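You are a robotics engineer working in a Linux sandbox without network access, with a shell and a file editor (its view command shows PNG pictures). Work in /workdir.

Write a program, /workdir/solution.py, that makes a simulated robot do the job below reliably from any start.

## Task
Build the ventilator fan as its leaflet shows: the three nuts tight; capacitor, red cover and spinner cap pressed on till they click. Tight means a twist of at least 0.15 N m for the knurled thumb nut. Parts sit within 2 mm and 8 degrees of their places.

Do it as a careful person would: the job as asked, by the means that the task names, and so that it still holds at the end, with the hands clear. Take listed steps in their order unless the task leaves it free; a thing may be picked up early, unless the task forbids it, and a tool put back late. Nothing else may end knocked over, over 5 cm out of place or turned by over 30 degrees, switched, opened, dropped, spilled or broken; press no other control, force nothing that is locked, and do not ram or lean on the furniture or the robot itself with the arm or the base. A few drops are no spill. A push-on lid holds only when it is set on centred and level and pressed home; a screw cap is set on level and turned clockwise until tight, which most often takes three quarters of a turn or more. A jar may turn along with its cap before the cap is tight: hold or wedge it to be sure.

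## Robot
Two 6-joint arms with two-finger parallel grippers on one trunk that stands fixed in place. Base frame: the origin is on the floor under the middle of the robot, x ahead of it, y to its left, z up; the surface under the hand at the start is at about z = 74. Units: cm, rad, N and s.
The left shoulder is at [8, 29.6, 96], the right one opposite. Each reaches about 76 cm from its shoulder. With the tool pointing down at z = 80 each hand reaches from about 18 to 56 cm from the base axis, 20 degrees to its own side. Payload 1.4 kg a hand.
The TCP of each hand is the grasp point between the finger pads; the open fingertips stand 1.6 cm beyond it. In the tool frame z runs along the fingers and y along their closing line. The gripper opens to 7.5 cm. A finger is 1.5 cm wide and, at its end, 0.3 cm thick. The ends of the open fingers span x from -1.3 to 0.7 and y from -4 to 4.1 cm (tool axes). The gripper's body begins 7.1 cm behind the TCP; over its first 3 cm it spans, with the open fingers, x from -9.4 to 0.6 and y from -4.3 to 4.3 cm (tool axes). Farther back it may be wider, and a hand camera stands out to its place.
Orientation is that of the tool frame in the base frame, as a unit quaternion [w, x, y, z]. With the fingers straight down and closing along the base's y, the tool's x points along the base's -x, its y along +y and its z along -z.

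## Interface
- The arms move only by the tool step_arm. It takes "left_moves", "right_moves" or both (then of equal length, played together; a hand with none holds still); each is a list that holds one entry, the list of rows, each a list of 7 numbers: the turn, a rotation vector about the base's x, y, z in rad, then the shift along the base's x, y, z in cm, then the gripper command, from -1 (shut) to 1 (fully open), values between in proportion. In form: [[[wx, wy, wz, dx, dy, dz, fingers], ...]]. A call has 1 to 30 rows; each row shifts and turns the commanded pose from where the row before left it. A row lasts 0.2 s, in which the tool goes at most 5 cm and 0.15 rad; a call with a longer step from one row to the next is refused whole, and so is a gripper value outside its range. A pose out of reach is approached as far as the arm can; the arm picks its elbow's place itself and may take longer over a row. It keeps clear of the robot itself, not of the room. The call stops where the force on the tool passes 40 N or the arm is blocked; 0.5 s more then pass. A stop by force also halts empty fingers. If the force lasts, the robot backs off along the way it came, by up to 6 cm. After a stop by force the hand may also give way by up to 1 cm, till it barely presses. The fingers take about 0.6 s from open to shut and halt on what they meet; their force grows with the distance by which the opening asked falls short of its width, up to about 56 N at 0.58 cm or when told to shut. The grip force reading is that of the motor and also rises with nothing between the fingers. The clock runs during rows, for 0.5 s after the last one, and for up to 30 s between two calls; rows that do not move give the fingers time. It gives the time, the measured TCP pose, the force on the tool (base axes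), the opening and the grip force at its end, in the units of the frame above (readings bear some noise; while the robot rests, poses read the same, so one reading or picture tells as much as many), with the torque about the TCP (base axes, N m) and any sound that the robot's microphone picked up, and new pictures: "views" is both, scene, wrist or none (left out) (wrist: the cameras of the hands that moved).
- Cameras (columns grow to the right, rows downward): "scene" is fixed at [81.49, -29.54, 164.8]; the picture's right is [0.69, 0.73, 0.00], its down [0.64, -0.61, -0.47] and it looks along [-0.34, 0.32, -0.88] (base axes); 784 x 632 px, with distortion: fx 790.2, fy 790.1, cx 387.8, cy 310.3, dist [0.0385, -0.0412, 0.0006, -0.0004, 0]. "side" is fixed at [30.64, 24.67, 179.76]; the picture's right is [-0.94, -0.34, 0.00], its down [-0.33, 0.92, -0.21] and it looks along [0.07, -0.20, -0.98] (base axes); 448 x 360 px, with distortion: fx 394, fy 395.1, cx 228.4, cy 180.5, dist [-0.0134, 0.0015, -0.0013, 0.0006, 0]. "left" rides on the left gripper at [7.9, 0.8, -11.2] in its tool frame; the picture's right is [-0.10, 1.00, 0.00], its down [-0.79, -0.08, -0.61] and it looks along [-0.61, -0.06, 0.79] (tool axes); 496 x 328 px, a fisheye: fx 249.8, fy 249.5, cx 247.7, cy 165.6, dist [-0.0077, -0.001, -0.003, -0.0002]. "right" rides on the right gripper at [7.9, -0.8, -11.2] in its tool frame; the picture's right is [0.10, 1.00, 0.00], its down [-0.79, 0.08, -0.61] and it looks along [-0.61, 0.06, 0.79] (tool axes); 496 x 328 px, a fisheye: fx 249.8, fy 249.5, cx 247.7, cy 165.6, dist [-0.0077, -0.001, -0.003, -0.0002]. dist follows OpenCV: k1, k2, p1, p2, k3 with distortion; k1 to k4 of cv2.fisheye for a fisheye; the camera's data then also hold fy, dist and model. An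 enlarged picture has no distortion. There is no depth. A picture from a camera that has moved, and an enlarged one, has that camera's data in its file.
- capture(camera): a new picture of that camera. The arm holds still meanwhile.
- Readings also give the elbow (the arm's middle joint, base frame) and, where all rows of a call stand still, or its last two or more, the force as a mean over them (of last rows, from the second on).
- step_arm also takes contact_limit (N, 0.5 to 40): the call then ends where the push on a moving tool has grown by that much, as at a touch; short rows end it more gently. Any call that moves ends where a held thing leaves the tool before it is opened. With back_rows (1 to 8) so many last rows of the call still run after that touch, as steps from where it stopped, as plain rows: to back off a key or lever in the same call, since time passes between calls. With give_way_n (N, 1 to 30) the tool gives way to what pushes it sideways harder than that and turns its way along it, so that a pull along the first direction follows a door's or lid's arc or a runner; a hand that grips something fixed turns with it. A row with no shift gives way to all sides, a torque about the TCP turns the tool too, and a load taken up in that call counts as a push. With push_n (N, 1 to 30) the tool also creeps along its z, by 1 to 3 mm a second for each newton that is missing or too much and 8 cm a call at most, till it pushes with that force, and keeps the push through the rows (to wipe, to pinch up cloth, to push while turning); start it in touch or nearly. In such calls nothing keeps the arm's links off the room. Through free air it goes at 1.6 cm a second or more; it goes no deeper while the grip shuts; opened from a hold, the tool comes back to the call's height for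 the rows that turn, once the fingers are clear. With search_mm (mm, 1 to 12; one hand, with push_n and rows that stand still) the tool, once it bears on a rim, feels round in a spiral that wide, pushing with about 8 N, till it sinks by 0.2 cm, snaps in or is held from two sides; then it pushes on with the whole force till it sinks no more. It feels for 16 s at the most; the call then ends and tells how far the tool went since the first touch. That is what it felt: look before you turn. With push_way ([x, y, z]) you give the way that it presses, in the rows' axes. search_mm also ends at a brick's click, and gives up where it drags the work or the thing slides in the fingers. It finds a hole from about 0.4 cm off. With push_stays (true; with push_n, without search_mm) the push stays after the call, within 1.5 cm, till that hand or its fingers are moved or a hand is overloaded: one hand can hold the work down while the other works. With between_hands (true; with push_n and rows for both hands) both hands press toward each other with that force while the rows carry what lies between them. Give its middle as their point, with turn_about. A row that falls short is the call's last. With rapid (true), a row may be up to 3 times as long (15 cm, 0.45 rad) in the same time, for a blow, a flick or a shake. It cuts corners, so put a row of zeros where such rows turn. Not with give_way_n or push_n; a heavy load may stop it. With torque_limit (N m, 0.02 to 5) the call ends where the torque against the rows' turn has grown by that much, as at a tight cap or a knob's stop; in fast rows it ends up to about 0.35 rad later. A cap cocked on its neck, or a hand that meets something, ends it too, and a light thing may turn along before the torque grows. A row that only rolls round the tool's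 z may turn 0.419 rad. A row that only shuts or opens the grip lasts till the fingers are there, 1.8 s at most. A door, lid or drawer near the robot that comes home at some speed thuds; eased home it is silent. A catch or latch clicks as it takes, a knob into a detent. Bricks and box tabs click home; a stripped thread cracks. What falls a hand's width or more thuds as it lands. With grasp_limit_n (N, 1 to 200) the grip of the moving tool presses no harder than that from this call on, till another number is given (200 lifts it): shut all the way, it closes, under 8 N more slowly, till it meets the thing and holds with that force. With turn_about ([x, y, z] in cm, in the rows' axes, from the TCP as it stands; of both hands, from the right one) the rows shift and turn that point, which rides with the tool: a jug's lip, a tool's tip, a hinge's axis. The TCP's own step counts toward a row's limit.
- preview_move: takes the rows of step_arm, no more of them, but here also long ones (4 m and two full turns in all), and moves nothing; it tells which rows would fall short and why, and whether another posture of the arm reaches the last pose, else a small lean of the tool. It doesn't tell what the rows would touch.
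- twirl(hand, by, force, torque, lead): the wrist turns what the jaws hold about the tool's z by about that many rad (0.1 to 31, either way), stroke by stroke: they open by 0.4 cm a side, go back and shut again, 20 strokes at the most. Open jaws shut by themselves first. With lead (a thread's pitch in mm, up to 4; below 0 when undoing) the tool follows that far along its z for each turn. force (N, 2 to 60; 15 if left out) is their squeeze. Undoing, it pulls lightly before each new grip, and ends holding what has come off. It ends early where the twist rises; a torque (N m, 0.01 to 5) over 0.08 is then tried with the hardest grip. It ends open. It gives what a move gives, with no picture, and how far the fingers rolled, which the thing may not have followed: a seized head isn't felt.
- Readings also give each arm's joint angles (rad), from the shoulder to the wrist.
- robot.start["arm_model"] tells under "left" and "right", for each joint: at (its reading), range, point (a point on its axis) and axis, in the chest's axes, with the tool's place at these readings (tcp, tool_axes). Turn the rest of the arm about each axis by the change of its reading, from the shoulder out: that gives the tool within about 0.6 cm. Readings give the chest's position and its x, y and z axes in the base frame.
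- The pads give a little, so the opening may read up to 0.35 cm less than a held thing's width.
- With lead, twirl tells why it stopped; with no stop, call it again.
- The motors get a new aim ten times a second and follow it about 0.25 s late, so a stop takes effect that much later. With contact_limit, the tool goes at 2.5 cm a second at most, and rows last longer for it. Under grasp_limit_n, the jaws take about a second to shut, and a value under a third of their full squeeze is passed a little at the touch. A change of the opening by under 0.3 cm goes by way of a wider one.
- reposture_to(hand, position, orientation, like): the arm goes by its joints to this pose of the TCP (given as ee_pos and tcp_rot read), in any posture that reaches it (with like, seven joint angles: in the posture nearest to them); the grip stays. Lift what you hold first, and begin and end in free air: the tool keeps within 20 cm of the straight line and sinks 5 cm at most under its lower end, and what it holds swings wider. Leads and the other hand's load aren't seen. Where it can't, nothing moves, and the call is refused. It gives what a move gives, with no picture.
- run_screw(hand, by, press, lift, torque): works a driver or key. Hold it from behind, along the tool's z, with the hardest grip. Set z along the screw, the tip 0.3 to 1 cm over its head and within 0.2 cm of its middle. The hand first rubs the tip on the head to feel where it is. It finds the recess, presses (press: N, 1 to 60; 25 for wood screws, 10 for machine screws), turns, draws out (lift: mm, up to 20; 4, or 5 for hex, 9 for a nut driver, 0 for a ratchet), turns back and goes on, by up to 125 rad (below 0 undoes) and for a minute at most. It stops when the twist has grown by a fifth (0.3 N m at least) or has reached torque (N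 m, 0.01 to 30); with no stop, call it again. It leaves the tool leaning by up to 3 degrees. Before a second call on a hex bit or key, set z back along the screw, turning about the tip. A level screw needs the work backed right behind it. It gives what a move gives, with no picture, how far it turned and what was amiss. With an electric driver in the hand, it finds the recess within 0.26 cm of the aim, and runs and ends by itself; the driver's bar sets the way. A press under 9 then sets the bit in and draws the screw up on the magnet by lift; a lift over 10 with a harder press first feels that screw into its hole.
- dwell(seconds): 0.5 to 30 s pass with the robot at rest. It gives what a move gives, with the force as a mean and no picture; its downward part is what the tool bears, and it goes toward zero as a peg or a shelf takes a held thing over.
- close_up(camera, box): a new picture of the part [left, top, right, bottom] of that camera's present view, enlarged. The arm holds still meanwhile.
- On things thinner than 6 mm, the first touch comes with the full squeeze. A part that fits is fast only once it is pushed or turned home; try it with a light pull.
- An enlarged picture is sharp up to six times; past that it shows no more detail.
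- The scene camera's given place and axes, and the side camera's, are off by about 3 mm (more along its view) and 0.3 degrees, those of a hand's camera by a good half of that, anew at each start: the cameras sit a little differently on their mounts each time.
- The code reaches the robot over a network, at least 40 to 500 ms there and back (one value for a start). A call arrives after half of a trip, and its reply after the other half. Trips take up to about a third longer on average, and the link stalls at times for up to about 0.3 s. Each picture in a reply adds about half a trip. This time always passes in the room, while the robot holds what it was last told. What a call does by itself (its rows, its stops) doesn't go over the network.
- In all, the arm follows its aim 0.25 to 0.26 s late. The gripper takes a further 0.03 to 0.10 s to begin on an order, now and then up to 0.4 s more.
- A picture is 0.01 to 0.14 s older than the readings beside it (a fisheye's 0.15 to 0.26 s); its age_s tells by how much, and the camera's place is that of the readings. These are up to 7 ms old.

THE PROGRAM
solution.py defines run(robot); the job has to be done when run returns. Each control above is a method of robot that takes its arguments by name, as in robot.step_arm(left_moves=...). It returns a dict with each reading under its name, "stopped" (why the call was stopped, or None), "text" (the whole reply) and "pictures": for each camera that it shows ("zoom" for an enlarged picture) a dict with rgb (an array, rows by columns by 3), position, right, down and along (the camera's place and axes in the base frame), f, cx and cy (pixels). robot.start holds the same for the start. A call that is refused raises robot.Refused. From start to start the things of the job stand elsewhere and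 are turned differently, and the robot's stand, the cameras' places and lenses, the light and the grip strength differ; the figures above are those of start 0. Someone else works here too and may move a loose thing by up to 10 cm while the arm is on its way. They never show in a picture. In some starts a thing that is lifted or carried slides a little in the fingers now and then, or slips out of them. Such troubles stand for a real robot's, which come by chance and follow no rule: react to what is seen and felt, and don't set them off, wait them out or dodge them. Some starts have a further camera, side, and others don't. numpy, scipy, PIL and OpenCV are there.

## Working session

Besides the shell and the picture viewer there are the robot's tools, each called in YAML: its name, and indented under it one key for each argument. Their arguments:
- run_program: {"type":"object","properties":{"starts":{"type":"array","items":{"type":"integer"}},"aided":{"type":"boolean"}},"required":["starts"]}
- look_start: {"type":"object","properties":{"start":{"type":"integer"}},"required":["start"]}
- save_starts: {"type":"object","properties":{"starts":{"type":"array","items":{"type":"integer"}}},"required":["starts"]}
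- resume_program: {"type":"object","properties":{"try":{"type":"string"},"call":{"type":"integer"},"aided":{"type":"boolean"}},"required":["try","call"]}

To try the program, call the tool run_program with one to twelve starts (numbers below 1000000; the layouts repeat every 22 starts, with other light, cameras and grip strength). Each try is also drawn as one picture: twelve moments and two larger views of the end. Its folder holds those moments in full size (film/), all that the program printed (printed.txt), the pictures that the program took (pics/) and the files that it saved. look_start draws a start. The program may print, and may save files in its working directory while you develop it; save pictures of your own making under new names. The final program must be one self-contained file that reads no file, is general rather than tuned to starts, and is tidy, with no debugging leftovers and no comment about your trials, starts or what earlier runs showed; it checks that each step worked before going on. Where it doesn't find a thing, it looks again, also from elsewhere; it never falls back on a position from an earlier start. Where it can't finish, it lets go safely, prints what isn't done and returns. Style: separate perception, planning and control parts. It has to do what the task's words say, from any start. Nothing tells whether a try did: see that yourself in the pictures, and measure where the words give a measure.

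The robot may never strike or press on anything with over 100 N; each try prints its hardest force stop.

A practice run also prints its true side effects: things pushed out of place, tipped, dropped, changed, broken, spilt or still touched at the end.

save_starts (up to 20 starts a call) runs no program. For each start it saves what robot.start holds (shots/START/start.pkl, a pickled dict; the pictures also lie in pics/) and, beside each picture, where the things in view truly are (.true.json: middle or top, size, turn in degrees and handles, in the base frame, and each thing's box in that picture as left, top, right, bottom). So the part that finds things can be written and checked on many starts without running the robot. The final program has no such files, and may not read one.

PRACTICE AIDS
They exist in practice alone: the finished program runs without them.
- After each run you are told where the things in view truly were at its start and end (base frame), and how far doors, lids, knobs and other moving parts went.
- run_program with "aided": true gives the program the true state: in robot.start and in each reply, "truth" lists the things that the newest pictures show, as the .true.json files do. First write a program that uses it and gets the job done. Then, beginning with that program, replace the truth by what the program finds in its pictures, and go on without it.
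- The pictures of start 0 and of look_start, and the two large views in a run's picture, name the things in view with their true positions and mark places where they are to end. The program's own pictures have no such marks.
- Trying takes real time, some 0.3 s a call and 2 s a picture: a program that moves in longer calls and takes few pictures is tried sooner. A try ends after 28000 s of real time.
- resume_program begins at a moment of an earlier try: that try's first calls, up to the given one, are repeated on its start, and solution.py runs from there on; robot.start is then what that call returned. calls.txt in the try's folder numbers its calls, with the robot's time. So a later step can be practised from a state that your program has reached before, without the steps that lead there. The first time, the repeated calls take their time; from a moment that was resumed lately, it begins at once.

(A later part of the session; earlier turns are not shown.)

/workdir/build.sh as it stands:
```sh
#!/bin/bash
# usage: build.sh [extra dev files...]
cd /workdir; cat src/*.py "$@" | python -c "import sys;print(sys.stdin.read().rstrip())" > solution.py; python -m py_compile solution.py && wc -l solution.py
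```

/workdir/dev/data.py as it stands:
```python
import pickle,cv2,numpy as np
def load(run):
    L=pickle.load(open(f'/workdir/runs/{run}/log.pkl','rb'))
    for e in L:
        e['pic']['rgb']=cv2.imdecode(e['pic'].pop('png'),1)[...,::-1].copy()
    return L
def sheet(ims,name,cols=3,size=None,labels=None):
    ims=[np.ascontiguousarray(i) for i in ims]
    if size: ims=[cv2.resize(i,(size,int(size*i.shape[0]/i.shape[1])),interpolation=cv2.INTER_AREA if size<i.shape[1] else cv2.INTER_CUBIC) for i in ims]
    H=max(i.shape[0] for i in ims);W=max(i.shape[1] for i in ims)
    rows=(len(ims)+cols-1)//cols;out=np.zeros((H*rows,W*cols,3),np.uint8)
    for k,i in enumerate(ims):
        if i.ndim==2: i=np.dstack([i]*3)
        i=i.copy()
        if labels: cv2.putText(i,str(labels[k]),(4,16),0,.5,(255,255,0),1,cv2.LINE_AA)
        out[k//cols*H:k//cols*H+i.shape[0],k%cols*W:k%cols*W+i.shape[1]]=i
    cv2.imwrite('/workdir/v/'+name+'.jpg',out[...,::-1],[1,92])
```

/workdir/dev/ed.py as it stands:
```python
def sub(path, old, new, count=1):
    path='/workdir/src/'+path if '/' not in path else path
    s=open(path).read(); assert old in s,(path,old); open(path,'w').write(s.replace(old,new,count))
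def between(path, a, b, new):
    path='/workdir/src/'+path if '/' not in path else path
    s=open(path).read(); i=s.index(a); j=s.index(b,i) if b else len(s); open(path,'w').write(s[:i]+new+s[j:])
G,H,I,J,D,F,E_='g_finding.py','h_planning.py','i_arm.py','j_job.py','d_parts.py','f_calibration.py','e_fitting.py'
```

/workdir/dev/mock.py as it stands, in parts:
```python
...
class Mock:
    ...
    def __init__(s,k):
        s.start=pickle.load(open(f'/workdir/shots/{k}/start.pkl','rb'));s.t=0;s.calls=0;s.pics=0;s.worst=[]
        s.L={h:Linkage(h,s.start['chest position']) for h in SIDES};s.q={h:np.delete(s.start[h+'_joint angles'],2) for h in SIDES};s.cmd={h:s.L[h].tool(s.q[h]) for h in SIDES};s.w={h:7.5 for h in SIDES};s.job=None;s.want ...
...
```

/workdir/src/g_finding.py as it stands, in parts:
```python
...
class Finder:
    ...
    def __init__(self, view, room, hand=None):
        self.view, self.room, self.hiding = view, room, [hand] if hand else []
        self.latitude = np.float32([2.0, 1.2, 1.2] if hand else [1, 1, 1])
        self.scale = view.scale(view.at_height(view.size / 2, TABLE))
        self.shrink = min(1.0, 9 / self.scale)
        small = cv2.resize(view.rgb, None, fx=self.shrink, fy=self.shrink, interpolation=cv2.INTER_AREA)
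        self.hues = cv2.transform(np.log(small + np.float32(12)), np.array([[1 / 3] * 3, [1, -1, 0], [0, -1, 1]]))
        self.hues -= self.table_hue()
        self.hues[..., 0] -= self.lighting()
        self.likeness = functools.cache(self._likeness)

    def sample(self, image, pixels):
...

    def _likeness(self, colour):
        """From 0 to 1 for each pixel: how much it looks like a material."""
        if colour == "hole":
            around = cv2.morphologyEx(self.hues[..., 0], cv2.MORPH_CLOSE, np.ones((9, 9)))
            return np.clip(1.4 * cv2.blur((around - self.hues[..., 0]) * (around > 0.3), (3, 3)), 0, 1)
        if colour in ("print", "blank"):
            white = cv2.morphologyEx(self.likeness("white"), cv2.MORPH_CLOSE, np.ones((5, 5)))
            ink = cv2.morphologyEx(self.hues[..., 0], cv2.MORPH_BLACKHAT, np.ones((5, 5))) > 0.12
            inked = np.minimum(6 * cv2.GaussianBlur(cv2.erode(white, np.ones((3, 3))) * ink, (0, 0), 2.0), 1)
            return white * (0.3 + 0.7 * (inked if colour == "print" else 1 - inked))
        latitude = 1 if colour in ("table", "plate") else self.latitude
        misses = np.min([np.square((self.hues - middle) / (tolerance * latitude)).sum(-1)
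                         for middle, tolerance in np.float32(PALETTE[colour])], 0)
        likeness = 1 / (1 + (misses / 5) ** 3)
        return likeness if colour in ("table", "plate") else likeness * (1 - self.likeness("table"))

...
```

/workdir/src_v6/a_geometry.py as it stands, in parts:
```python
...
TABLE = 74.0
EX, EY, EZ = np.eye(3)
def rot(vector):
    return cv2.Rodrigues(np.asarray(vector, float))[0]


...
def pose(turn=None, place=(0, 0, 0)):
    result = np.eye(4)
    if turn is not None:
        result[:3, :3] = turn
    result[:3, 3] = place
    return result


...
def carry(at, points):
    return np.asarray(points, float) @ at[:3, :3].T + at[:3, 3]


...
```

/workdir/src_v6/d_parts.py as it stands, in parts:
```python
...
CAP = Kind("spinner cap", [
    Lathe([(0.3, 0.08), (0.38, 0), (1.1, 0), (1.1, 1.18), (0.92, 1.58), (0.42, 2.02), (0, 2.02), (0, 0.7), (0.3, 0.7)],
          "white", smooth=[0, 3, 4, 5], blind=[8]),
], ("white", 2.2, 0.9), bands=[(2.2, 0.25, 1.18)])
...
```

```bash
cd /workdir && sed -n 125,470p src/h_planning.py
```

```text
    worst = 0.0
    for tool in tools:
        q = arm.calibration.readings(tool)
        if q is None:
            return None
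        worst = max(worst, 0.25 * abs(q[5]) + 0.4 * abs(q[4] - np.pi / 2) + 2 * max(0, 0.7 - q[2])
                    + 4 * max(0, 0.1 - limit_margin(q)))
    return worst


def crowding(room, tools, opening, things, least=0.05):
    """A cost for how near the hand comes to things at some poses; None if it meets one."""
    worst = 0.0
    for tool in tools:
        from_things, from_wall, from_table = hand_clearance(room, tool, opening, things)
        if from_things < least or min(from_wall, from_table) < 0.05:
            return None
        worst = max(worst, 3 * (0.7 - from_things), 2.5 * (1.4 - from_wall))
    return worst


def cheapest(options, *stages):
    """A good option and its cost. Each stage adds a cost, or None to reject; later ones run only as needed."""
    queue = [(0.0, k, 0, 0.0, option) for k, option in enumerate(options)]
    while queue:
        _, k, done, cost, option = heapq.heappop(queue)
        if done == len(stages):
            return option, cost
        if (extra := stages[done](option)) is not None:
            heapq.heappush(queue, (cost + extra - 0.5 * done, k, done + 1, cost + extra, option))
    return None, np.inf


def widest_opening(room, tool, width, things):
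    """How far the fingers can open from a width, there and on their way out. What lies under them is no bar."""
    things = [thing for thing in things if thing.outline()[:, 2].max() > carry(tool, FINGERTIP * EZ)[2] + 0.35]
    for spare in (1.6, 1.2, 0.8):
        opening = min(width + spare, WIDEST)
        if all(hand_clearance(room, backed_off(tool, back), opening, things)[0] > 0.2 for back in (0, 1.5)):
            return opening
    return min(width + 0.5, WIDEST)


def way_up(room, thing):
    """How far a thing must rise till it is off any peg or holder."""
    return next((rise for rise in (1.3, 2.2) if load_clearance(
        room, thing.kind, shifted(thing.at, (rise - 0.7) * EZ), room.without(thing)) > 0.1), 3.0)


def way_out(room, tool, thing, way=None):
    """How far the hand must back off, against its fingers or another way, till they are past a thing."""
    way = tool[:3, 2] if way is None else way
    for distance in np.arange(2.0, 12, 0.5):
        if hand_clearance(room, shifted(tool, -distance * way), 0, [thing])[0] > 1.2:
            return distance
    return 12.0


def hidden_share(eye, thing, things):
    """How much of a thing the others hide from an eye."""
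    sights = thing.middle + 0.8 * (thing.outline() - thing.middle)[::1 + len(thing.kind.outline) // 20] - eye
    near = [other for other in things if norm(other.middle - eye) < 20 + other.kind.radius]
    return np.mean(np.any([other.cast(eye, unit(sights))[0] < norm(sights) for other in near], 0))


# ======================================================================================
# Planning: grips
# ======================================================================================

LEANS = degrees(-35, 55)


class Grip:
    """A way to hold a thing: hold is the tool's pose in the thing's frame at the pose start.

    The hand comes in along way, from the distance back. Before that it looks from higher by lift.
    Where the fingers meet the thing askew, they may shut farther than its width by slack.
    """

    def __init__(self, start, hold, width, cost, slack=0.0):
        self.start, self.hold, self.width, self.cost, self.slack = start, hold, width, cost, slack
        self.tool, self.opening = start @ hold, WIDEST
        self.way, self.back, self.lift = self.tool[:3, 2], 0.0, 0.0

    def before(self, distance):
        return shifted(self.tool, -distance * self.way)

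    @property
    def lookout(self):
        return shifted(self.before(self.back), self.lift * EZ)


def closing_lines(at, width):
    """The level lines along which the fingers can close on a band, in its thing's frame, and the widths."""
    up = at[2, :3]
    if not np.isscalar(width):
        return [(sign * line, w) for line, w in zip((EX, EY), width) for sign in (1, -1) if abs(line @ up) < 0.35]
    if abs(up[2]) > 0.98:
        return [(rot([0, 0, angle])[:, 1], width) for angle in degrees(0, 350, 10)]
    return [(sign * unit(np.cross(EZ, up)), width) for sign in (1, -1)]


def reaching(room, thing, at, turn, point, depth, width):
    """The hold whose fingertips go so far past a point of a thing, or as far as the ground lets them.

    Slanting fingers end in a corner, which has to come at least level with the point.
    """
    axes = at[:3, :3] @ turn
    sine, roll, cosine = np.abs(axes[2])
    floor = min(thing.outline()[:, 2].min(), room.support(thing.middle))
    beyond = min(depth, (carry(at, point)[2] - floor - 0.12 - 0.6 * sine - (width / 2 + 1) * roll) / cosine)
    ahead = (axes[:, 2] * [1, 1, 0]) @ at[:3, :3] * (max(0, 0.75 * sine - beyond) + 0.2)
    return pose(turn, point + ahead - turn[:, 2] * (FINGERTIP - beyond))


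def band_grips(room, thing, leans):
    """Grips round a thing's axis. Their lean is the tilt that the tool has when the thing is upright."""
    starts = [thing.at] + [thing.end_for_end()] * thing.kind.two_ended
    for at, (band, low, high) in itertools.product(starts, thing.kind.bands):
        for (line, width), lean in itertools.product(closing_lines(at, band), leans):
            turn = tool_turn(np.arctan2(-line[0], line[1]), lean)
            slant = angle_between(at[:3, :3] @ turn[:, 2], -EZ)
            depth = np.clip((high - low) / 2, 0.25, 0.9)
            lowest = min(low + depth * max(0, np.cos(lean)) + 0.58 * abs(np.sin(lean)), high - 0.15)
            heights = [lowest] + [high - 0.45] * int(lean < -0.3 and high - lowest > 0.7)
            for height in heights if slant < 0.99 else []:
                hold = reaching(room, thing, at, turn, EZ * height, depth, width)
                yield Grip(at, hold, width, (abs(lean) + slant) / 2)


def plain_grips(room, thing):
    """Grips across a thing's thickest part, however it lies.

    On a round side the fingers need not close level, and on a box not quite square to its sides.
    """
    kind, axes = thing.kind, thing.at[:3, :3]
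    lying, box, point = abs(axes[2, 2]) < 0.25, kind in (FUSE, COVER), EZ * kind.patch[2]
    rolls = degrees(-30, 30, 10) if lying and not kind.period else [0.0]
    lines = [(line, roll) for line, _ in closing_lines(thing.at, kind.bands[0][0]) for roll in rolls]
    if abs(axes[2, 2]) < 0.1 and kind.height < 5.5:
        lines, point = lines + [(EZ, 0.0), (-EZ, 0.0)], kind.middle
    for (square, roll), skew, tilt in itertools.product(lines, degrees(-30, 30, 10) if box else [0.0], LEANS):
        line = rot(skew * axes[2]) @ square
        width, (x, y, _) = np.ptp(kind.outline @ line), axes @ line
        turn = rot(roll * EZ) @ axes.T @ tool_turn(np.arctan2(-x, y), tilt)
        hold = reaching(room, thing, thing.at, turn, point, 0.7, width)
        if width < WIDEST - 0.6 and (carry(hold, FINGERTIP * EZ) - point) @ turn[:, 2] > 0.15 * abs(roll):
            slack = width - np.ptp(kind.outline @ square)
            yield Grip(thing.at, hold, width, abs(tilt) + 2 * abs(roll) + 4 * abs(skew), slack)


def reach_cost(arm, near, spare, grip):
    """A cost for reaching a grip with some cm to spare; near is a tool pose to keep close to."""
    outward = unit((grip.tool[:3, 3] - arm.linkage.base) * [1, 1, 0])
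    tools = [shifted(grip.tool, way * outward) for way in {spare, -spare}]
    cost = awkwardness(arm, [*tools, shifted(grip.tool, 1.5 * EZ), grip.before(4)])
    change = 0 if near is None or cost is None else 2 * norm(offset_between(near, grip.tool)[3:])
    return None if cost is None else cost + grip.cost + change


def entry_cost(room, thing, grip):
    """A cost for getting the fingers round a thing. It chooses how far they open for that."""
    if hand_clearance(room, grip.tool, grip.width + 0.4, [thing])[0] < 0:
        return None
    way_in = [grip.before(distance) for distance in (0, 1.5, 3)]
    for spare, extra in ((1.6, 0.0), (1.0, 0.4), (0.6, 1.0)):
        grip.opening = min(grip.width + spare, WIDEST)
        cost = crowding(room, way_in, grip.opening, room.without(thing), 0.08 + 0.1 * min(thing.misses, 2))
        if cost is not None:
            return cost + extra
    return None


def lookout_cost(room, arm, thing, grip):
    """A cost for seeing a thing before the fingers go in. It chooses where the hand waits for that."""
    grip.back = way_out(room, grip.tool, thing, grip.way) + (thing.rival is not None)
    low = TABLE + 5 - (grip.before(grip.back) @ arm.calibration.lens())[2, 3]
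    for lift in np.arange(np.clip(low, 0, 2.5), 5.1, 1.25):
        grip.lift = lift
        hidden = hidden_share((grip.lookout @ arm.calibration.lens())[:3, 3], thing, room.without(thing))
        if hidden < 0.25:
            break
    cost = crowding(room, [grip.before(grip.back), grip.lookout], grip.opening, room.without(thing), 0.3)
    if cost is None or hidden > 0.6 or arm.calibration.readings(grip.lookout) is None:
        return None
    return cost + 0.3 * grip.lift + 2 * max(0, hidden - 0.25)


def best_grip(room, arm, thing, grips, onward=lambda grip: 0.0, near=None):
    """The best grip with which an arm can lift a thing, and its cost. Each miss asks for wider margins."""
    if norm((thing.middle - arm.linkage.base)[:2]) > 74:
        return None, np.inf
    return cheapest(grips, partial(reach_cost, arm, near, 0.4 * min(thing.misses, 3)), partial(entry_cost, room, thing),
                    partial(lookout_cost, room, arm, thing), onward)


# ======================================================================================
# Planning: errands, in each of which an arm brings a thing elsewhere
# ======================================================================================

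SITE = np.array([33.0, 0.0])
NUT_OPENING = 3.4


def best_release(room, arm, hold, width, places, rise, things, onward=lambda at: 0.0):
    """The best of some (cost, pose) pairs for a held thing that comes from so far above, and its cost."""
    def tools(at):
        return [shifted(at @ hold, EZ * height) for height in (0, rise, rise / 2)]

    def reach(place):
        cost = awkwardness(arm, tools(place[1])[:2] + [shifted(place[1] @ hold, -0.7 * EZ)])
        return None if cost is None else cost + place[0]

    def room_for(place):
        way_back = [backed_off(place[1] @ hold, back) for back in (2.5, 5, 7.5) if (place[1] @ hold)[2, 2] > -0.99]
        return crowding(room, tools(place[1]) + way_back, width + 0.6, things)

    best, cost = cheapest(places, reach, room_for, lambda place: onward(place[1]))
    return best and best[1], cost


def turns_of(at, period):
    return [at @ upright(0, 0, 0, angle) for angle in np.arange(0, 2 * np.pi - 0.01, period or np.radians(10))]


def free_spots(room, arm, thing, takers, keep_clear):
    """Some (cost, place) pairs on the table that have room round them and suit an arm and one of the takers."""
    spots = np.array([(x, y, TABLE) for x in np.arange(24.5, 50, 1.5) for y in np.arange(-50, 50, 1.5)])
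    spots = spots[room.holds(spots) & (np.abs(room.local(spots) - SPREAD[:, None]) > 7.2).all((0, 2)), :2]
    size = max(thing.kind.radius, thing.kind.height / 2)
    gaps = np.min([footprint_distance(other, spots) for other in [*room.without(thing), *keep_clear]], 0) - size
    reach = np.min([norm(spots - taker.linkage.base[:2]) for taker in takers], 0)
    gaps[reach > 46] = 0
    costs = (0.4 * np.maximum(5.5 - gaps, 0) + 0.25 * np.maximum(np.abs(reach - 35) - 5, 0)
             + 0.1 * np.maximum(norm(spots - arm.linkage.base[:2]) - 42, 0)
             + 0.015 * norm(spots - thing.middle[:2]) + 0.15 * np.maximum(29 - spots[:, 0], 0))
    chosen = []
    for k in np.argsort(costs):
        if gaps[k] > 1.2 and len(chosen) < 7 and all(norm(spots[k] - spot) > 5 for _, spot in chosen):
            chosen.append((costs[k], spots[k]))
    return chosen


def resting_places(kind, turn, spots):
    """The (cost, pose) pairs for a thing with some turn, and any turn about the vertical, at these spots."""
    at = pose(turn, -(turn @ kind.middle) * [1, 1, 0] - EZ * (kind.outline @ turn[2]).min())
    return [(cost, upright(*spot, TABLE, yaw) @ at) for cost, spot in spots for yaw in degrees(0, 345, 15)]


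class Errand:
    """Takes a thing to a free spot and stands it upright there, for one of the takers to go on with.

    sequel makes the errand that has to be possible from there.
    """

    rise = 1.5

    def __init__(self, room, arm, thing, takers=(), keep_clear=(), sequel=None):
        self.room, self.arm, self.thing = room, arm, thing
        self.takers, self.keep_clear, self.sequel = takers or [arm], keep_clear, sequel
        self.grip, self.cost, self.prospects = None, np.inf, {}

    def grips(self):
        return band_grips(self.room, self.thing, LEANS)

    def spots(self):
        return free_spots(self.room, self.arm, self.thing, self.takers, self.keep_clear)

    def places(self, hold):
        return resting_places(self.thing.kind, np.eye(3), self.spots)

    def onward(self, at):
        """A cost for going on from a pose; None if the sequel is not possible from there with some margin."""
        if not self.sequel:
            return 0.0
        left, room = Thing(self.thing.kind, at), self.room.cleared_of(self.thing)
        left.misses = 2
        yaw = yaw_of(at) % left.kind.period if left.kind.period and abs(at[2, 2]) > 0.9 else 0
        key = tuple(np.r_[left.middle[:2], 4 * at[:2, 2], 4 * yaw].round())
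        if key not in self.prospects:
            self.prospects[key] = min(self.sequel(room, arm, left).plan().cost for arm in self.takers) - left.misses
        return 0.3 * self.prospects[key] if np.isfinite(self.prospects[key]) else None

    def release(self, hold, width, drop=0.0, onward=None):
        """The best pose in which to let the thing go, and its cost.

        That is over its place by drop or, where the fingertips reach past its underside, by as much as they need.
        """
        tips = hold @ np.array([(x, y * (width / 2 + 0.55), FINGERTIP, 1) for x in (-0.55, 0.6) for y in (-1, 1)]).T
        places = [(cost, at, max(drop, TABLE + 0.08 - (at[2] @ tips).min())) for cost, at in self.places(hold)]
        places = [(cost + 4 * gap, shifted(at, gap * EZ)) for cost, at, gap in places if gap < 0.7]
        return best_release(self.room, self.arm, hold, width, places, self.rise, self.room.without(self.thing),
                            onward or self.onward)

    def destination(self):
        """Where to let the thing go, as it truly lies in the fingers; None if there is no such pose."""
        places = (self.release(self.arm.hold, self.arm.grip.width, drop, onward)[0]
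                  for onward in (self.onward, lambda at: 0.0) for drop in (0, 0.15, 0.3, 0.5))
        return next((place for place in places if place is not None), None)

    def sort_of(self, hold):
        """What the release depends on."""
        return tuple(hold[2].round(1))

    def plan(self, near=None):
        costs = {}

        def release_cost(grip):
            key = grip.width, self.sort_of(grip.hold)
            if key not in costs:
                costs[key] = self.release(grip.hold, grip.width)[1]
            return costs[key] if np.isfinite(costs[key]) else None

        self.grip, self.cost = best_grip(self.room, self.arm, self.thing, self.grips(), release_cost, near)
        self.cost += self.thing.misses
        return self


class Moving(Errand):
    """Takes a thing to a free spot and leaves it lying as it does."""

    def grips(self):
        return plain_grips(self.room, self.thing)

    def places(self, hold):
        return resting_places(self.thing.kind, self.thing.at[:3, :3], self.spots)

    def sort_of(self, hold):
        return tuple((self.thing.at @ hold)[2].round(1))


class Tipping(Moving):
    """Takes a thing that stands on its head to a free spot and lays it on its side."""

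    def grips(self):
        return (grip for grip in super().grips() if grip.slack < 0.01)

    def places(self, hold):
        upended = rot(swing(self.thing.at[:3, 2], -EZ)) @ self.thing.at[:3, :3]
        return [place for sign in (1, -1)
                for place in resting_places(self.thing.kind, upended @ rot(sign * np.pi / 2 * hold[:3, 1]), self.spots)]


class Raking(Errand):
    """Drags a low thing a few cm with the fingertips, to where the fingers can get round it."""
```

```bash
cd /workdir && sed -n 470,770p src/h_planning.py
```

```text
    """Drags a low thing a few cm with the fingertips, to where the fingers can get round it."""

    LENGTH = 4.5

    def grips(self):
        """The fingers come down as a fork or shut; far out they lie on their side.

        They touch the ground behind the thing or, where they cannot get that far, bear on its top.
        """
        thing, width = self.thing, 2 * min(self.thing.kind.radius, self.thing.kind.height)
        ground, corners = self.room.support(thing.middle), thing.outline() - thing.middle
        shapes = [(tilt, 0.0, opening) for tilt in degrees(0, 50, 10) for opening in (0.5 * width, 0.0)]
        shapes += [(tilt, roll, 0.0) for tilt in degrees(54, 69, 3) for roll in degrees(-90, 90, 15) if abs(roll) > 0.4]
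        for (tilt, roll, opening), heading in itertools.product(shapes, degrees(0, 350, 10)):
            turn = tool_turn(heading, tilt) @ rot(roll * EZ)
            tips = np.array([(x, y, FINGERTIP) for x in (-0.55, 0.6) for y in (-0.22, 0.22)]) @ turn.T
            low = tips[tips[:, 2] < tips[:, 2].min() + 0.05].mean(0) if tilt else turn @ [0.6, 0, FINGERTIP]
            for skew, on_top in itertools.product((0.0, 0.35, -0.35), {False, bool(roll) and thing.tilt < 0.1}):
                way = -rot((heading + skew) * EZ)[:, 0]
                back = -(corners @ way).min()
                tip = thing.middle - way * (0.5 * back if on_top else back + 0.6)
                tip[2] = ground + (thing.kind.height - 0.25 if on_top else 0.15)
                cost = tilt + abs(skew) + 0.7 * (opening == 0) + on_top * (3 + abs(abs(roll) - 0.8))
                grip = Grip(np.eye(4), pose(turn, tip - low), 0.0, cost)
                grip.opening, grip.way, grip.stroke, grip.on_top = opening, -EZ, self.LENGTH * way, on_top
                yield grip

    def run_up_cost(self, grip):
        """A cost for how much farther back the fingers must come down to clear the thing."""
        for distance in np.arange(0, 2.5, 0.3):
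            tool = shifted(grip.tool, -distance * unit(grip.stroke))
            if grip.on_top or hand_clearance(self.room, tool, grip.opening, [self.thing])[0] > 0.3:
                grip.tool, grip.end = tool, shifted(grip.tool, grip.stroke - 0.5 * distance * unit(grip.stroke))
                return distance
        return None

    def stroke_cost(self, grip):
        room, thing, others = self.room, self.thing, self.room.without(self.thing)
        gaps = [load_clearance(room, thing.kind, shifted(thing.at, part * grip.stroke + 0.35 * EZ), others)
                for part in (0, 0.33, 0.67, 1)]
        blocked = min(gaps) < min(gaps[0], 0.1) - 0.1 or gaps[-1] < 0.1
        if blocked or room.support(thing.middle + 1.2 * grip.stroke) != room.support(thing.middle):
            return None
        tools = [shifted(tool, rise * EZ) for tool in (grip.tool, (grip.tool + grip.end) / 2, grip.end) for rise in (0, 2)]
        return None if awkwardness(self.arm, tools) is None else crowding(room, tools, grip.opening, others)

    def outlook(self, grip):
        """A cost for taking the thing after a stroke or, if that is still not possible, for its distance."""
        key = tuple(grip.stroke.round(1))
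        if key not in self.prospects:
            left, room = Thing(self.thing.kind, shifted(self.thing.at, grip.stroke)), self.room.cleared_of(self.thing)
            self.prospects[key] = min(min(best_grip(room, arm, left, plain_grips(room, left))[1],
                                          0.15 * norm(left.middle - arm.linkage.base)) for arm in self.takers)
        return self.prospects[key]

    def plan(self, near=None):
        low = self.thing.outline()[:, 2].max() < self.room.support(self.thing.middle) + 2.9
        self.grip, self.cost = cheapest(self.grips() if low else [], partial(reach_cost, self.arm, near, 0),
                                        self.run_up_cost, self.stroke_cost,
                                        partial(lookout_cost, self.room, self.arm, self.thing), self.outlook)
        return self


class Fitting(Errand):
    """Takes a part to its place on the frame."""

    def __init__(self, room, arm, thing, step):
        super().__init__(room, arm, thing)
        self.step, self.rise = step, step.gates[0] + 2.4

    def grips(self):
        return band_grips(self.room, self.thing, self.step.leans)

    def places(self, hold):
        return [(2 * short, shifted(at, short * EZ)) for short in np.arange(0, self.step.short + 0.01, 0.125)
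                for at in turns_of(self.room.frame.at @ self.step.place, self.step.period)]

    def sort_of(self, hold):
        return super().sort_of(hold), round(10 * (yaw_of(hold @ pose(DOWN)) % self.step.period)) if self.step.period else 0


class Siting(Errand):
    """Takes the frame to where both arms work well."""

    def __init__(self, room, arm, site):
        super().__init__(room, arm, room.frame)
        self.site = site

    def places(self, hold):
        return [(10 * abs(yaw), self.site @ upright(0, 0, 0, yaw)) for yaw in (0, 0.06, -0.06)]

    def sort_of(self, hold):
        return tuple(hold[:3].round(2).ravel())


def site_cost(at):
    """The frame stands best in the middle, with no stud between the shaft and the robot."""
    x, y = np.abs(at[:2, 3] - SITE)
    stud, holder = carry(at, [[*stud, 0] for stud in STUDS])[:, 0].min(), carry(at, [*HOLDER, 0])[0]
    return 0.1 * x * x + 0.06 * y * y + 0.8 * max(0, 30.5 - stud) + 0.6 * max(0, 27.5 - holder)


def in_the_way(room, site):
    """The things that lie where the frame is to stand."""
    plate = Thing(FRAME, site)
    return [thing for thing in room.without(room.frame)
            if footprint_distance(plate, carry(thing.at, thing.kind.cloud)).min() < 1.0]


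def choose_site(room, arms):
    """A pose for the frame to which an arm can bring it, with as little as can be to clear away."""
    frame = room.frame
    sites = [upright(*SITE + shift, TABLE, yaw) for shift in pixel_grid([-2, -8], [6, 8], 5)
             for yaw in yaw_of(frame.at) + degrees(-80, 80, 20)]

    def clearing(site):
        things = in_the_way(room, site)
        cost = sum(7 if thing.kind is ROTOR else 2.5 for thing in things)
        free = all(thing in room.loose() for thing in things) and room.holds(Thing(FRAME, site).outline(), 3).all()
        return cost if free else None

    def carrying(site):
        if site is frame.at:
            return 0.0
        cost = min(Siting(room.cleared_of(*in_the_way(room, site)), arm, site).plan().cost for arm in arms)
        return 1 + 0.3 * cost if np.isfinite(cost) else None

    return cheapest([frame.at, *sites], site_cost, clearing, carrying)[0]


def first_feasible(*groups):
    """The cheapest errand of the first group that has one which can be done."""
    for errands in groups:
        best = min((errand.plan() for errand in errands), key=lambda errand: errand.cost, default=None)
        if best and best.grip:
            return best
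    return None


def removal(room, arms, thing, keep_clear):
    """An errand that takes a thing out of the way."""
    return first_feasible([Errand(room, arm, thing, arms, keep_clear) for arm in arms],
                          [Moving(room, arm, thing, arms, keep_clear) for arm in arms])


def ways_on(room, arm, thing, step, takers):
    """The errands that bring a thing nearer to its place, the most direct one first."""
    fitting = partial(Fitting, step=step)
    standing = [] if thing.kind is ROTOR else [Errand(room, arm, thing, takers, sequel=fitting)]
    if thing.tilt > 2.3 and not thing.kind.two_ended:
        others = [Tipping(room, arm, thing, takers), Moving(room, arm, thing, takers, sequel=Tipping)]
    elif abs(thing.at[2, 2]) < 0.25:
        others = [Moving(room, arm, thing, takers, sequel=Errand if standing else fitting)]
    else:
        others = []
    return [fitting(room, arm, thing), *standing, *others]


def next_errand(room, arms, step):
    """The errand that fits a part for a step, or else one that brings it to lie better."""
    if not (things := room.loose(step.kind)):
        return None
    hold = pose(DOWN, EZ * (step.kind.bands[0][2] + FINGERTIP - 0.4))
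    takers = [arm for arm in arms if Fitting(room, arm, things[0], step).release(hold, 2.0)[0] is not None] or arms
    ways = [ways_on(room, arm, thing, step, takers) for arm in arms for thing in things]
    return first_feasible(*([way[k] for way in ways if k < len(way)] for k in range(4)))


def raking_errand(room, arms, step):
    return first_feasible([Raking(room, arm, thing, arms) for arm in arms for thing in room.loose(step.kind)])


def roundabout_errand(room, arms, step):
    """For a part that cannot be taken: an errand that drags it, or removes a neighbour that is in the way."""
    things = room.loose(step.kind)
    gaps = {other: min(norm(other.middle - thing.middle) for thing in things) - other.kind.radius
            for other in room.loose() if things and other not in things}
    for planner in (next_errand, raking_errand):
        if errand := planner(room, arms, step):
            return errand
        obstacles = sorted((other for other in gaps if gaps[other] < 16), key=gaps.get)[:5]
        if not planner(room.cleared_of(*obstacles), arms, step):
            continue
        for other in obstacles[::-1]:
            rest = [obstacle for obstacle in obstacles if obstacle is not other]
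            if rest and planner(room.cleared_of(*rest), arms, step):
                obstacles = rest
        for other in obstacles:
            if errand := removal(room, arms, other, [Thing(PROPELLER, pose(None, other.middle))]):
                return errand
    return None


def nut_stroke(room, arm, step, hold, things):
    """A nut's pose at the start of the longest clockwise stroke that the hand can make, and the stroke's angle."""
    places = turns_of(room.frame.at @ step.place, 0)[::-1]
    free = [awkwardness(arm, [at @ hold, shifted(at @ hold, 3.5 * EZ)]) is not None
            and crowding(room, [at @ hold], NUT_OPENING, things) is not None
            and crowding(room, [at @ hold], NUT_OPENING, room.of_kind(ROTOR), 0.4) is not None for at in places]
    runs = [len(list(itertools.takewhile(bool, free[k:] + free[:k]))) - 1 for k in range(len(free))]
    first, count = int(np.argmax(runs)), min(max(runs), 17)
    if count < 4:
        return None, 0.0
    return places[(first + (max(runs) - count) // 2) % len(places)], count * 2 * np.pi / len(places)


# ======================================================================================
# Planning: viewpoints and routes
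# ======================================================================================

def viewpoint(room, arm, point, distance, swerve=0.0, tilt=0.1):
    """A pose of the tool, high over all things, from which its camera sees a point; None if there is none."""
    way = (point - arm.linkage.base) * [1, 1, 0]
    turn = tool_turn(np.arctan2(way[1], way[0]) + swerve, tilt)
    best = pose(turn, point - turn @ (arm.calibration.lens()[:3, 3] + distance * np.array([-0.35, 0, 0.94])))
    for pull, height in itertools.product(sorted(range(-8, 30, 2), key=abs), (87, 92)):
        tool = shifted(best, EZ * max(0, height - best[2, 3]) - pull * unit(way))
        off_shoulder = norm((tool @ arm.calibration.lens())[:3, 3] - arm.linkage.base) > 11.5
        if off_shoulder and arm.calibration.readings(tool, 0.08) is not None:
            if min(hand_clearance(room, tool, WIDEST, room.things)) > 1.9:
                return tool
    return None


def folded(swivel):
    return np.array([swivel, -0.45, 1.9, 1.5, np.pi / 2, 0])


def out_of_view(linkage, eye):
    """The folded posture in which an arm hides least of the table from the scene camera's eye."""
    rays = unit(pixel_grid([22, -42], [72, 42], 24) @ [EX, EY] + TABLE * EZ - eye)

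    def hidden(q):
        tool, joints = linkage.chain(q)
        limbs = strung(np.vstack([joints, tool[:3, 3]]), 3) - eye
        return (norm(np.cross(limbs[:, None], rays)).min(0) < 7).mean()

    swivels = [0.0, 0.5] if linkage.sign > 0 else [0.5, 0.0, -0.6, -1.2]
    return min(map(folded, swivels), key=hidden)


def raised(arm, tool, height):
    """Joint readings for the tool lifted to a height, and drawn in as far as that takes."""
    tool = shifted(tool, EZ * max(0, height - tool[2, 3]))
    inward = unit((arm.linkage.base - tool[:3, 3]) * [1, 1, 0])
    for margin, pull in itertools.product((0.12, 0.02), sorted(range(-12, 25), key=abs)):
        q = arm.calibration.readings(shifted(tool, inward * pull), margin)
        if q is not None:
            return q
    return None


def room_to_open(room, arm, opening):
    """Joint readings for the least rise after which the fingers can go to an opening; None if they need none."""
    for rise in range(0, 12, 2):
        q = raised(arm, arm.tool, arm.tool[2, 3] + rise) if rise else arm.q
        if q is not None and all(hand_clearance(room, arm.calibration.tool(q), width, room.things)[0] > 0.7
                                 for width in np.linspace(arm.opening, opening, 4)):
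            return q if rise else None
    return None


def route(room, arm, goal):
    """Joint readings along the lowest way to the goal's on which the hand and its load stay clear."""
    things = room.without(arm.load)

    def gap(q):
        tool = arm.calibration.tool(q)
        least = min(hand_clearance(room, tool, max(arm.opening, arm.asked), things))
        if arm.load:
            least = min(least, load_clearance(room, arm.load.kind, tool @ inverse(arm.hold), things))
        return least

    ends = [(arm.linkage.tool(q)[:3, 3], gap(q)) for q in (arm.q, goal)]
    best, best_shortfall = [arm.q, goal], np.inf
    for height in (0, 80, 84, 88, 92, 96, 100):
        start, end = arm.tool, arm.calibration.tool(goal)
        off_wall = [shifted(tool, min(0, WALL - 12 - room.local(tool[:3, 3])[1]) * room.workplace[:3, 1])
                    for tool in (start, end)]
        vias = [raised(arm, tool, height) for tool in (start, *off_wall, end) if height]
        path = [arm.q] + [q for q in vias if q is not None] + [goal]
        shortfall = 0.0
        for q in strung(np.array(path), 0.04):
            place = arm.linkage.tool(q)[:3, 3]
            wanted = min(1.8, *(free - 0.15 + 0.3 * norm((place - point)[:2]) for point, free in ends))
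            shortfall = max(shortfall, wanted - gap(q))
            if shortfall >= best_shortfall:
                break
        if shortfall < best_shortfall:
            best, best_shortfall = path, shortfall
        if shortfall <= 0:
            break
    return best
```

```bash
cd /workdir && export OPENBLAS_NUM_THREADS=1 && python - <<'E'
exec(open('dev/ed.py').read())
sub(G,"        self.likeness = functools.cache(self._likeness)\n","        self.likenesses = {}\n",1)
sub(G,'''    def _likeness(self, colour):
        """From 0 to 1 for each pixel: how much it looks like a material."""
''','''    def likeness(self, colour):
        """From 0 to 1 for each pixel: how much it looks like a material."""
        if colour not in self.likenesses:
            self.likenesses[colour] = self.compare_with(colour)
        return self.likenesses[colour]

    def compare_with(self, colour):
''',1)
E
python /tmp/t4.py & python dev/tfind.py 279 281 282 284 285; wait; sed -i "s#shots/{k}/start.pkl#shots/{k%22}/start.pkl#" dev/mock.py; (python dev/mock.py 285 281 > /tmp/a.txt & python dev/mock.py 284 279 282; wait; cat /tmp/a.txt)
```

```text
279 11s missing [] cap 0.47?[36. 22.] | carri 0.42? T89[55. 25.]
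169 [] 198.376 132.388
171 ['bearing'] 210.664 132.388
281 17s missing ['bearing', 'nut'] cap 0.51?[69. 23.]
172 [] 210.664 132.388
282 12s missing [] cap 0.62?[35. 20.] | tube 0.29? T90[57.  6.] | tube 0.19? T90[41. 27.]
173 ['nut'] 233.832 132.388
132.388
284 12s missing [] cap 0.38?[55. 15.]
285 11s missing [] cap 0.35? T90[ 53. -18.]
284 t1306 calls 577 pics 190 cpu 27  SITE:fraL[33.  4.] UP:capR24 capR UP:carL15 carL covL tubL tubL UP:tubL39 tubL beaL staR rotL spaL UP:beaL55(3.8) beaL shiR nutL [41] nutL [42] UP:nutL25 nutL [41] colL UP:proR20 proR capL 
279 t1361 calls 604 pics 196 cpu 52  UP:nutR SITE:fraR[33. -4.] UP:capL44 capL MOVE:carL14(7.8) UP:carR34 carR covR tubR tubL UP:tubL19 tubL beaL staR rotL spaR beaL UP:shiR25 shiR nutR [42] nutL [41] UP:nutL40 nutL [43] colL UP:proR40 proR capL 
282 t1376 calls 623 pics 202 cpu 34  SITE:fraR[33. -4.] UP:capR25 capR carL UP:covR34 covR UP:tubR30 tubR UP:tubR54 tubR MOVE:tubL UP:tubL54 tubL beaR staR rotL spaR beaR shiR nutL [41] nutL [41] UP:nutL20 nutL [43] UP:colL29 colL UP:proR40 proR capL ['LIMIT tube [-0.12  1.2   0.95  1.58  1.64 -0.1 ]', 'LIMIT tube [-0.12  1.21  0.89  1.62  1.64 -0.1 ]', 'LIMIT tube [-0.12  1.18  0.91  1.63  1.64 -0.1 ]', 'LIMIT tube [-0.12  1.14  0.96  1.58  1.63 -0.1 ]']
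285 t1331 calls 603 pics 199 cpu 30  SITE:fraR[35.  0.] UP:capR25 capR UP:carL34 carL covR tubR tubR UP:tubR29 tubR beaR staR rotR55 spaR UP:beaR45 beaR shiR nutR [49] UP:nutR50 nutR [42] UP:nutR34 nutR [41] UP:colR19 colR proR UP:capR35 capR 
281 t1066 calls 482 pics 168 cpu 27  UP:tubR SITE:fraR[33.  0.] capL UP:carL15 carL covR tubR tubL tubL beaL(3.9) staR rotL15 spaL shiR nutR [42] nutL [41] UP:colL29 colL UP:proR40 proR UP:capL39 capL 
```

```bash
cd /workdir && export OPENBLAS_NUM_THREADS=1 && python - <<'E'
exec(open('/workdir/dev/lib.py').read())
for k,name in ((281,1281+5),(285,285+22*50)):
    L=pickle.load(open(f'dev/found{k}.pkl','rb'));out=[]
    for n,at in L:
        if n=='spinner cap':
            m=carry(at,CAP.middle)
            if k==281: at=pose(rot(np.pi*EX),[m[0],m[1],TABLE+2.02])
            else:
                R=rot(0.7*EZ)@rot(np.radians(148)*EX);at=pose(R,m-R@CAP.middle);at[2,3]+=TABLE-carry(at,CAP.outline)[:,2].min()
        out.append((n,at))
    kk=k+22*50
    pickle.dump(out,open(f'dev/found{kk}.pkl','wb'));print(kk)
E
python dev/mock.py 1381 > /tmp/a.txt & python dev/mock.py 1385; wait; cat /tmp/a.txt; ./build.sh dev/trace.py
```

```text
1381
1385
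1385 t1382 calls 632 pics 205 cpu 35  SITE:fraR[35.  0.] UP:capR25 capR UP:carL34 carL covR tubR tubR UP:tubR29 tubR beaR staR rotR55 spaR UP:beaR45 beaR shiR nutR [49] UP:nutR50 nutR [42] UP:nutR34 nutR [41] UP:colR19 colR proR TIP:capR MOVE:capR UP:capR35 capR 
1381 t1125 calls 513 pics 174 cpu 32  UP:tubR SITE:fraR[33.  0.] capL UP:carL15 carL covR tubR tubL tubL beaL(3.9) staR rotL15 spaL shiR nutR [42] nutL [41] UP:colL29 colL UP:proR40 proR TIP:capL55 MOVE:capL UP:capL55 capL ['LIMIT spinner cap [-0.02  1.22  0.95  1.56  1.63 -0.09]', 'LIMIT spinner cap [-0.02  1.23  0.9   1.6   1.63 -0.09]', 'LIMIT spinner cap [-0.02  1.18  0.96  1.58  1.63 -0.09]', 'LIMIT spinner cap [-0.08  1.23  0.91  1.59  1.57  0.  ]']
3083 solution.py
```

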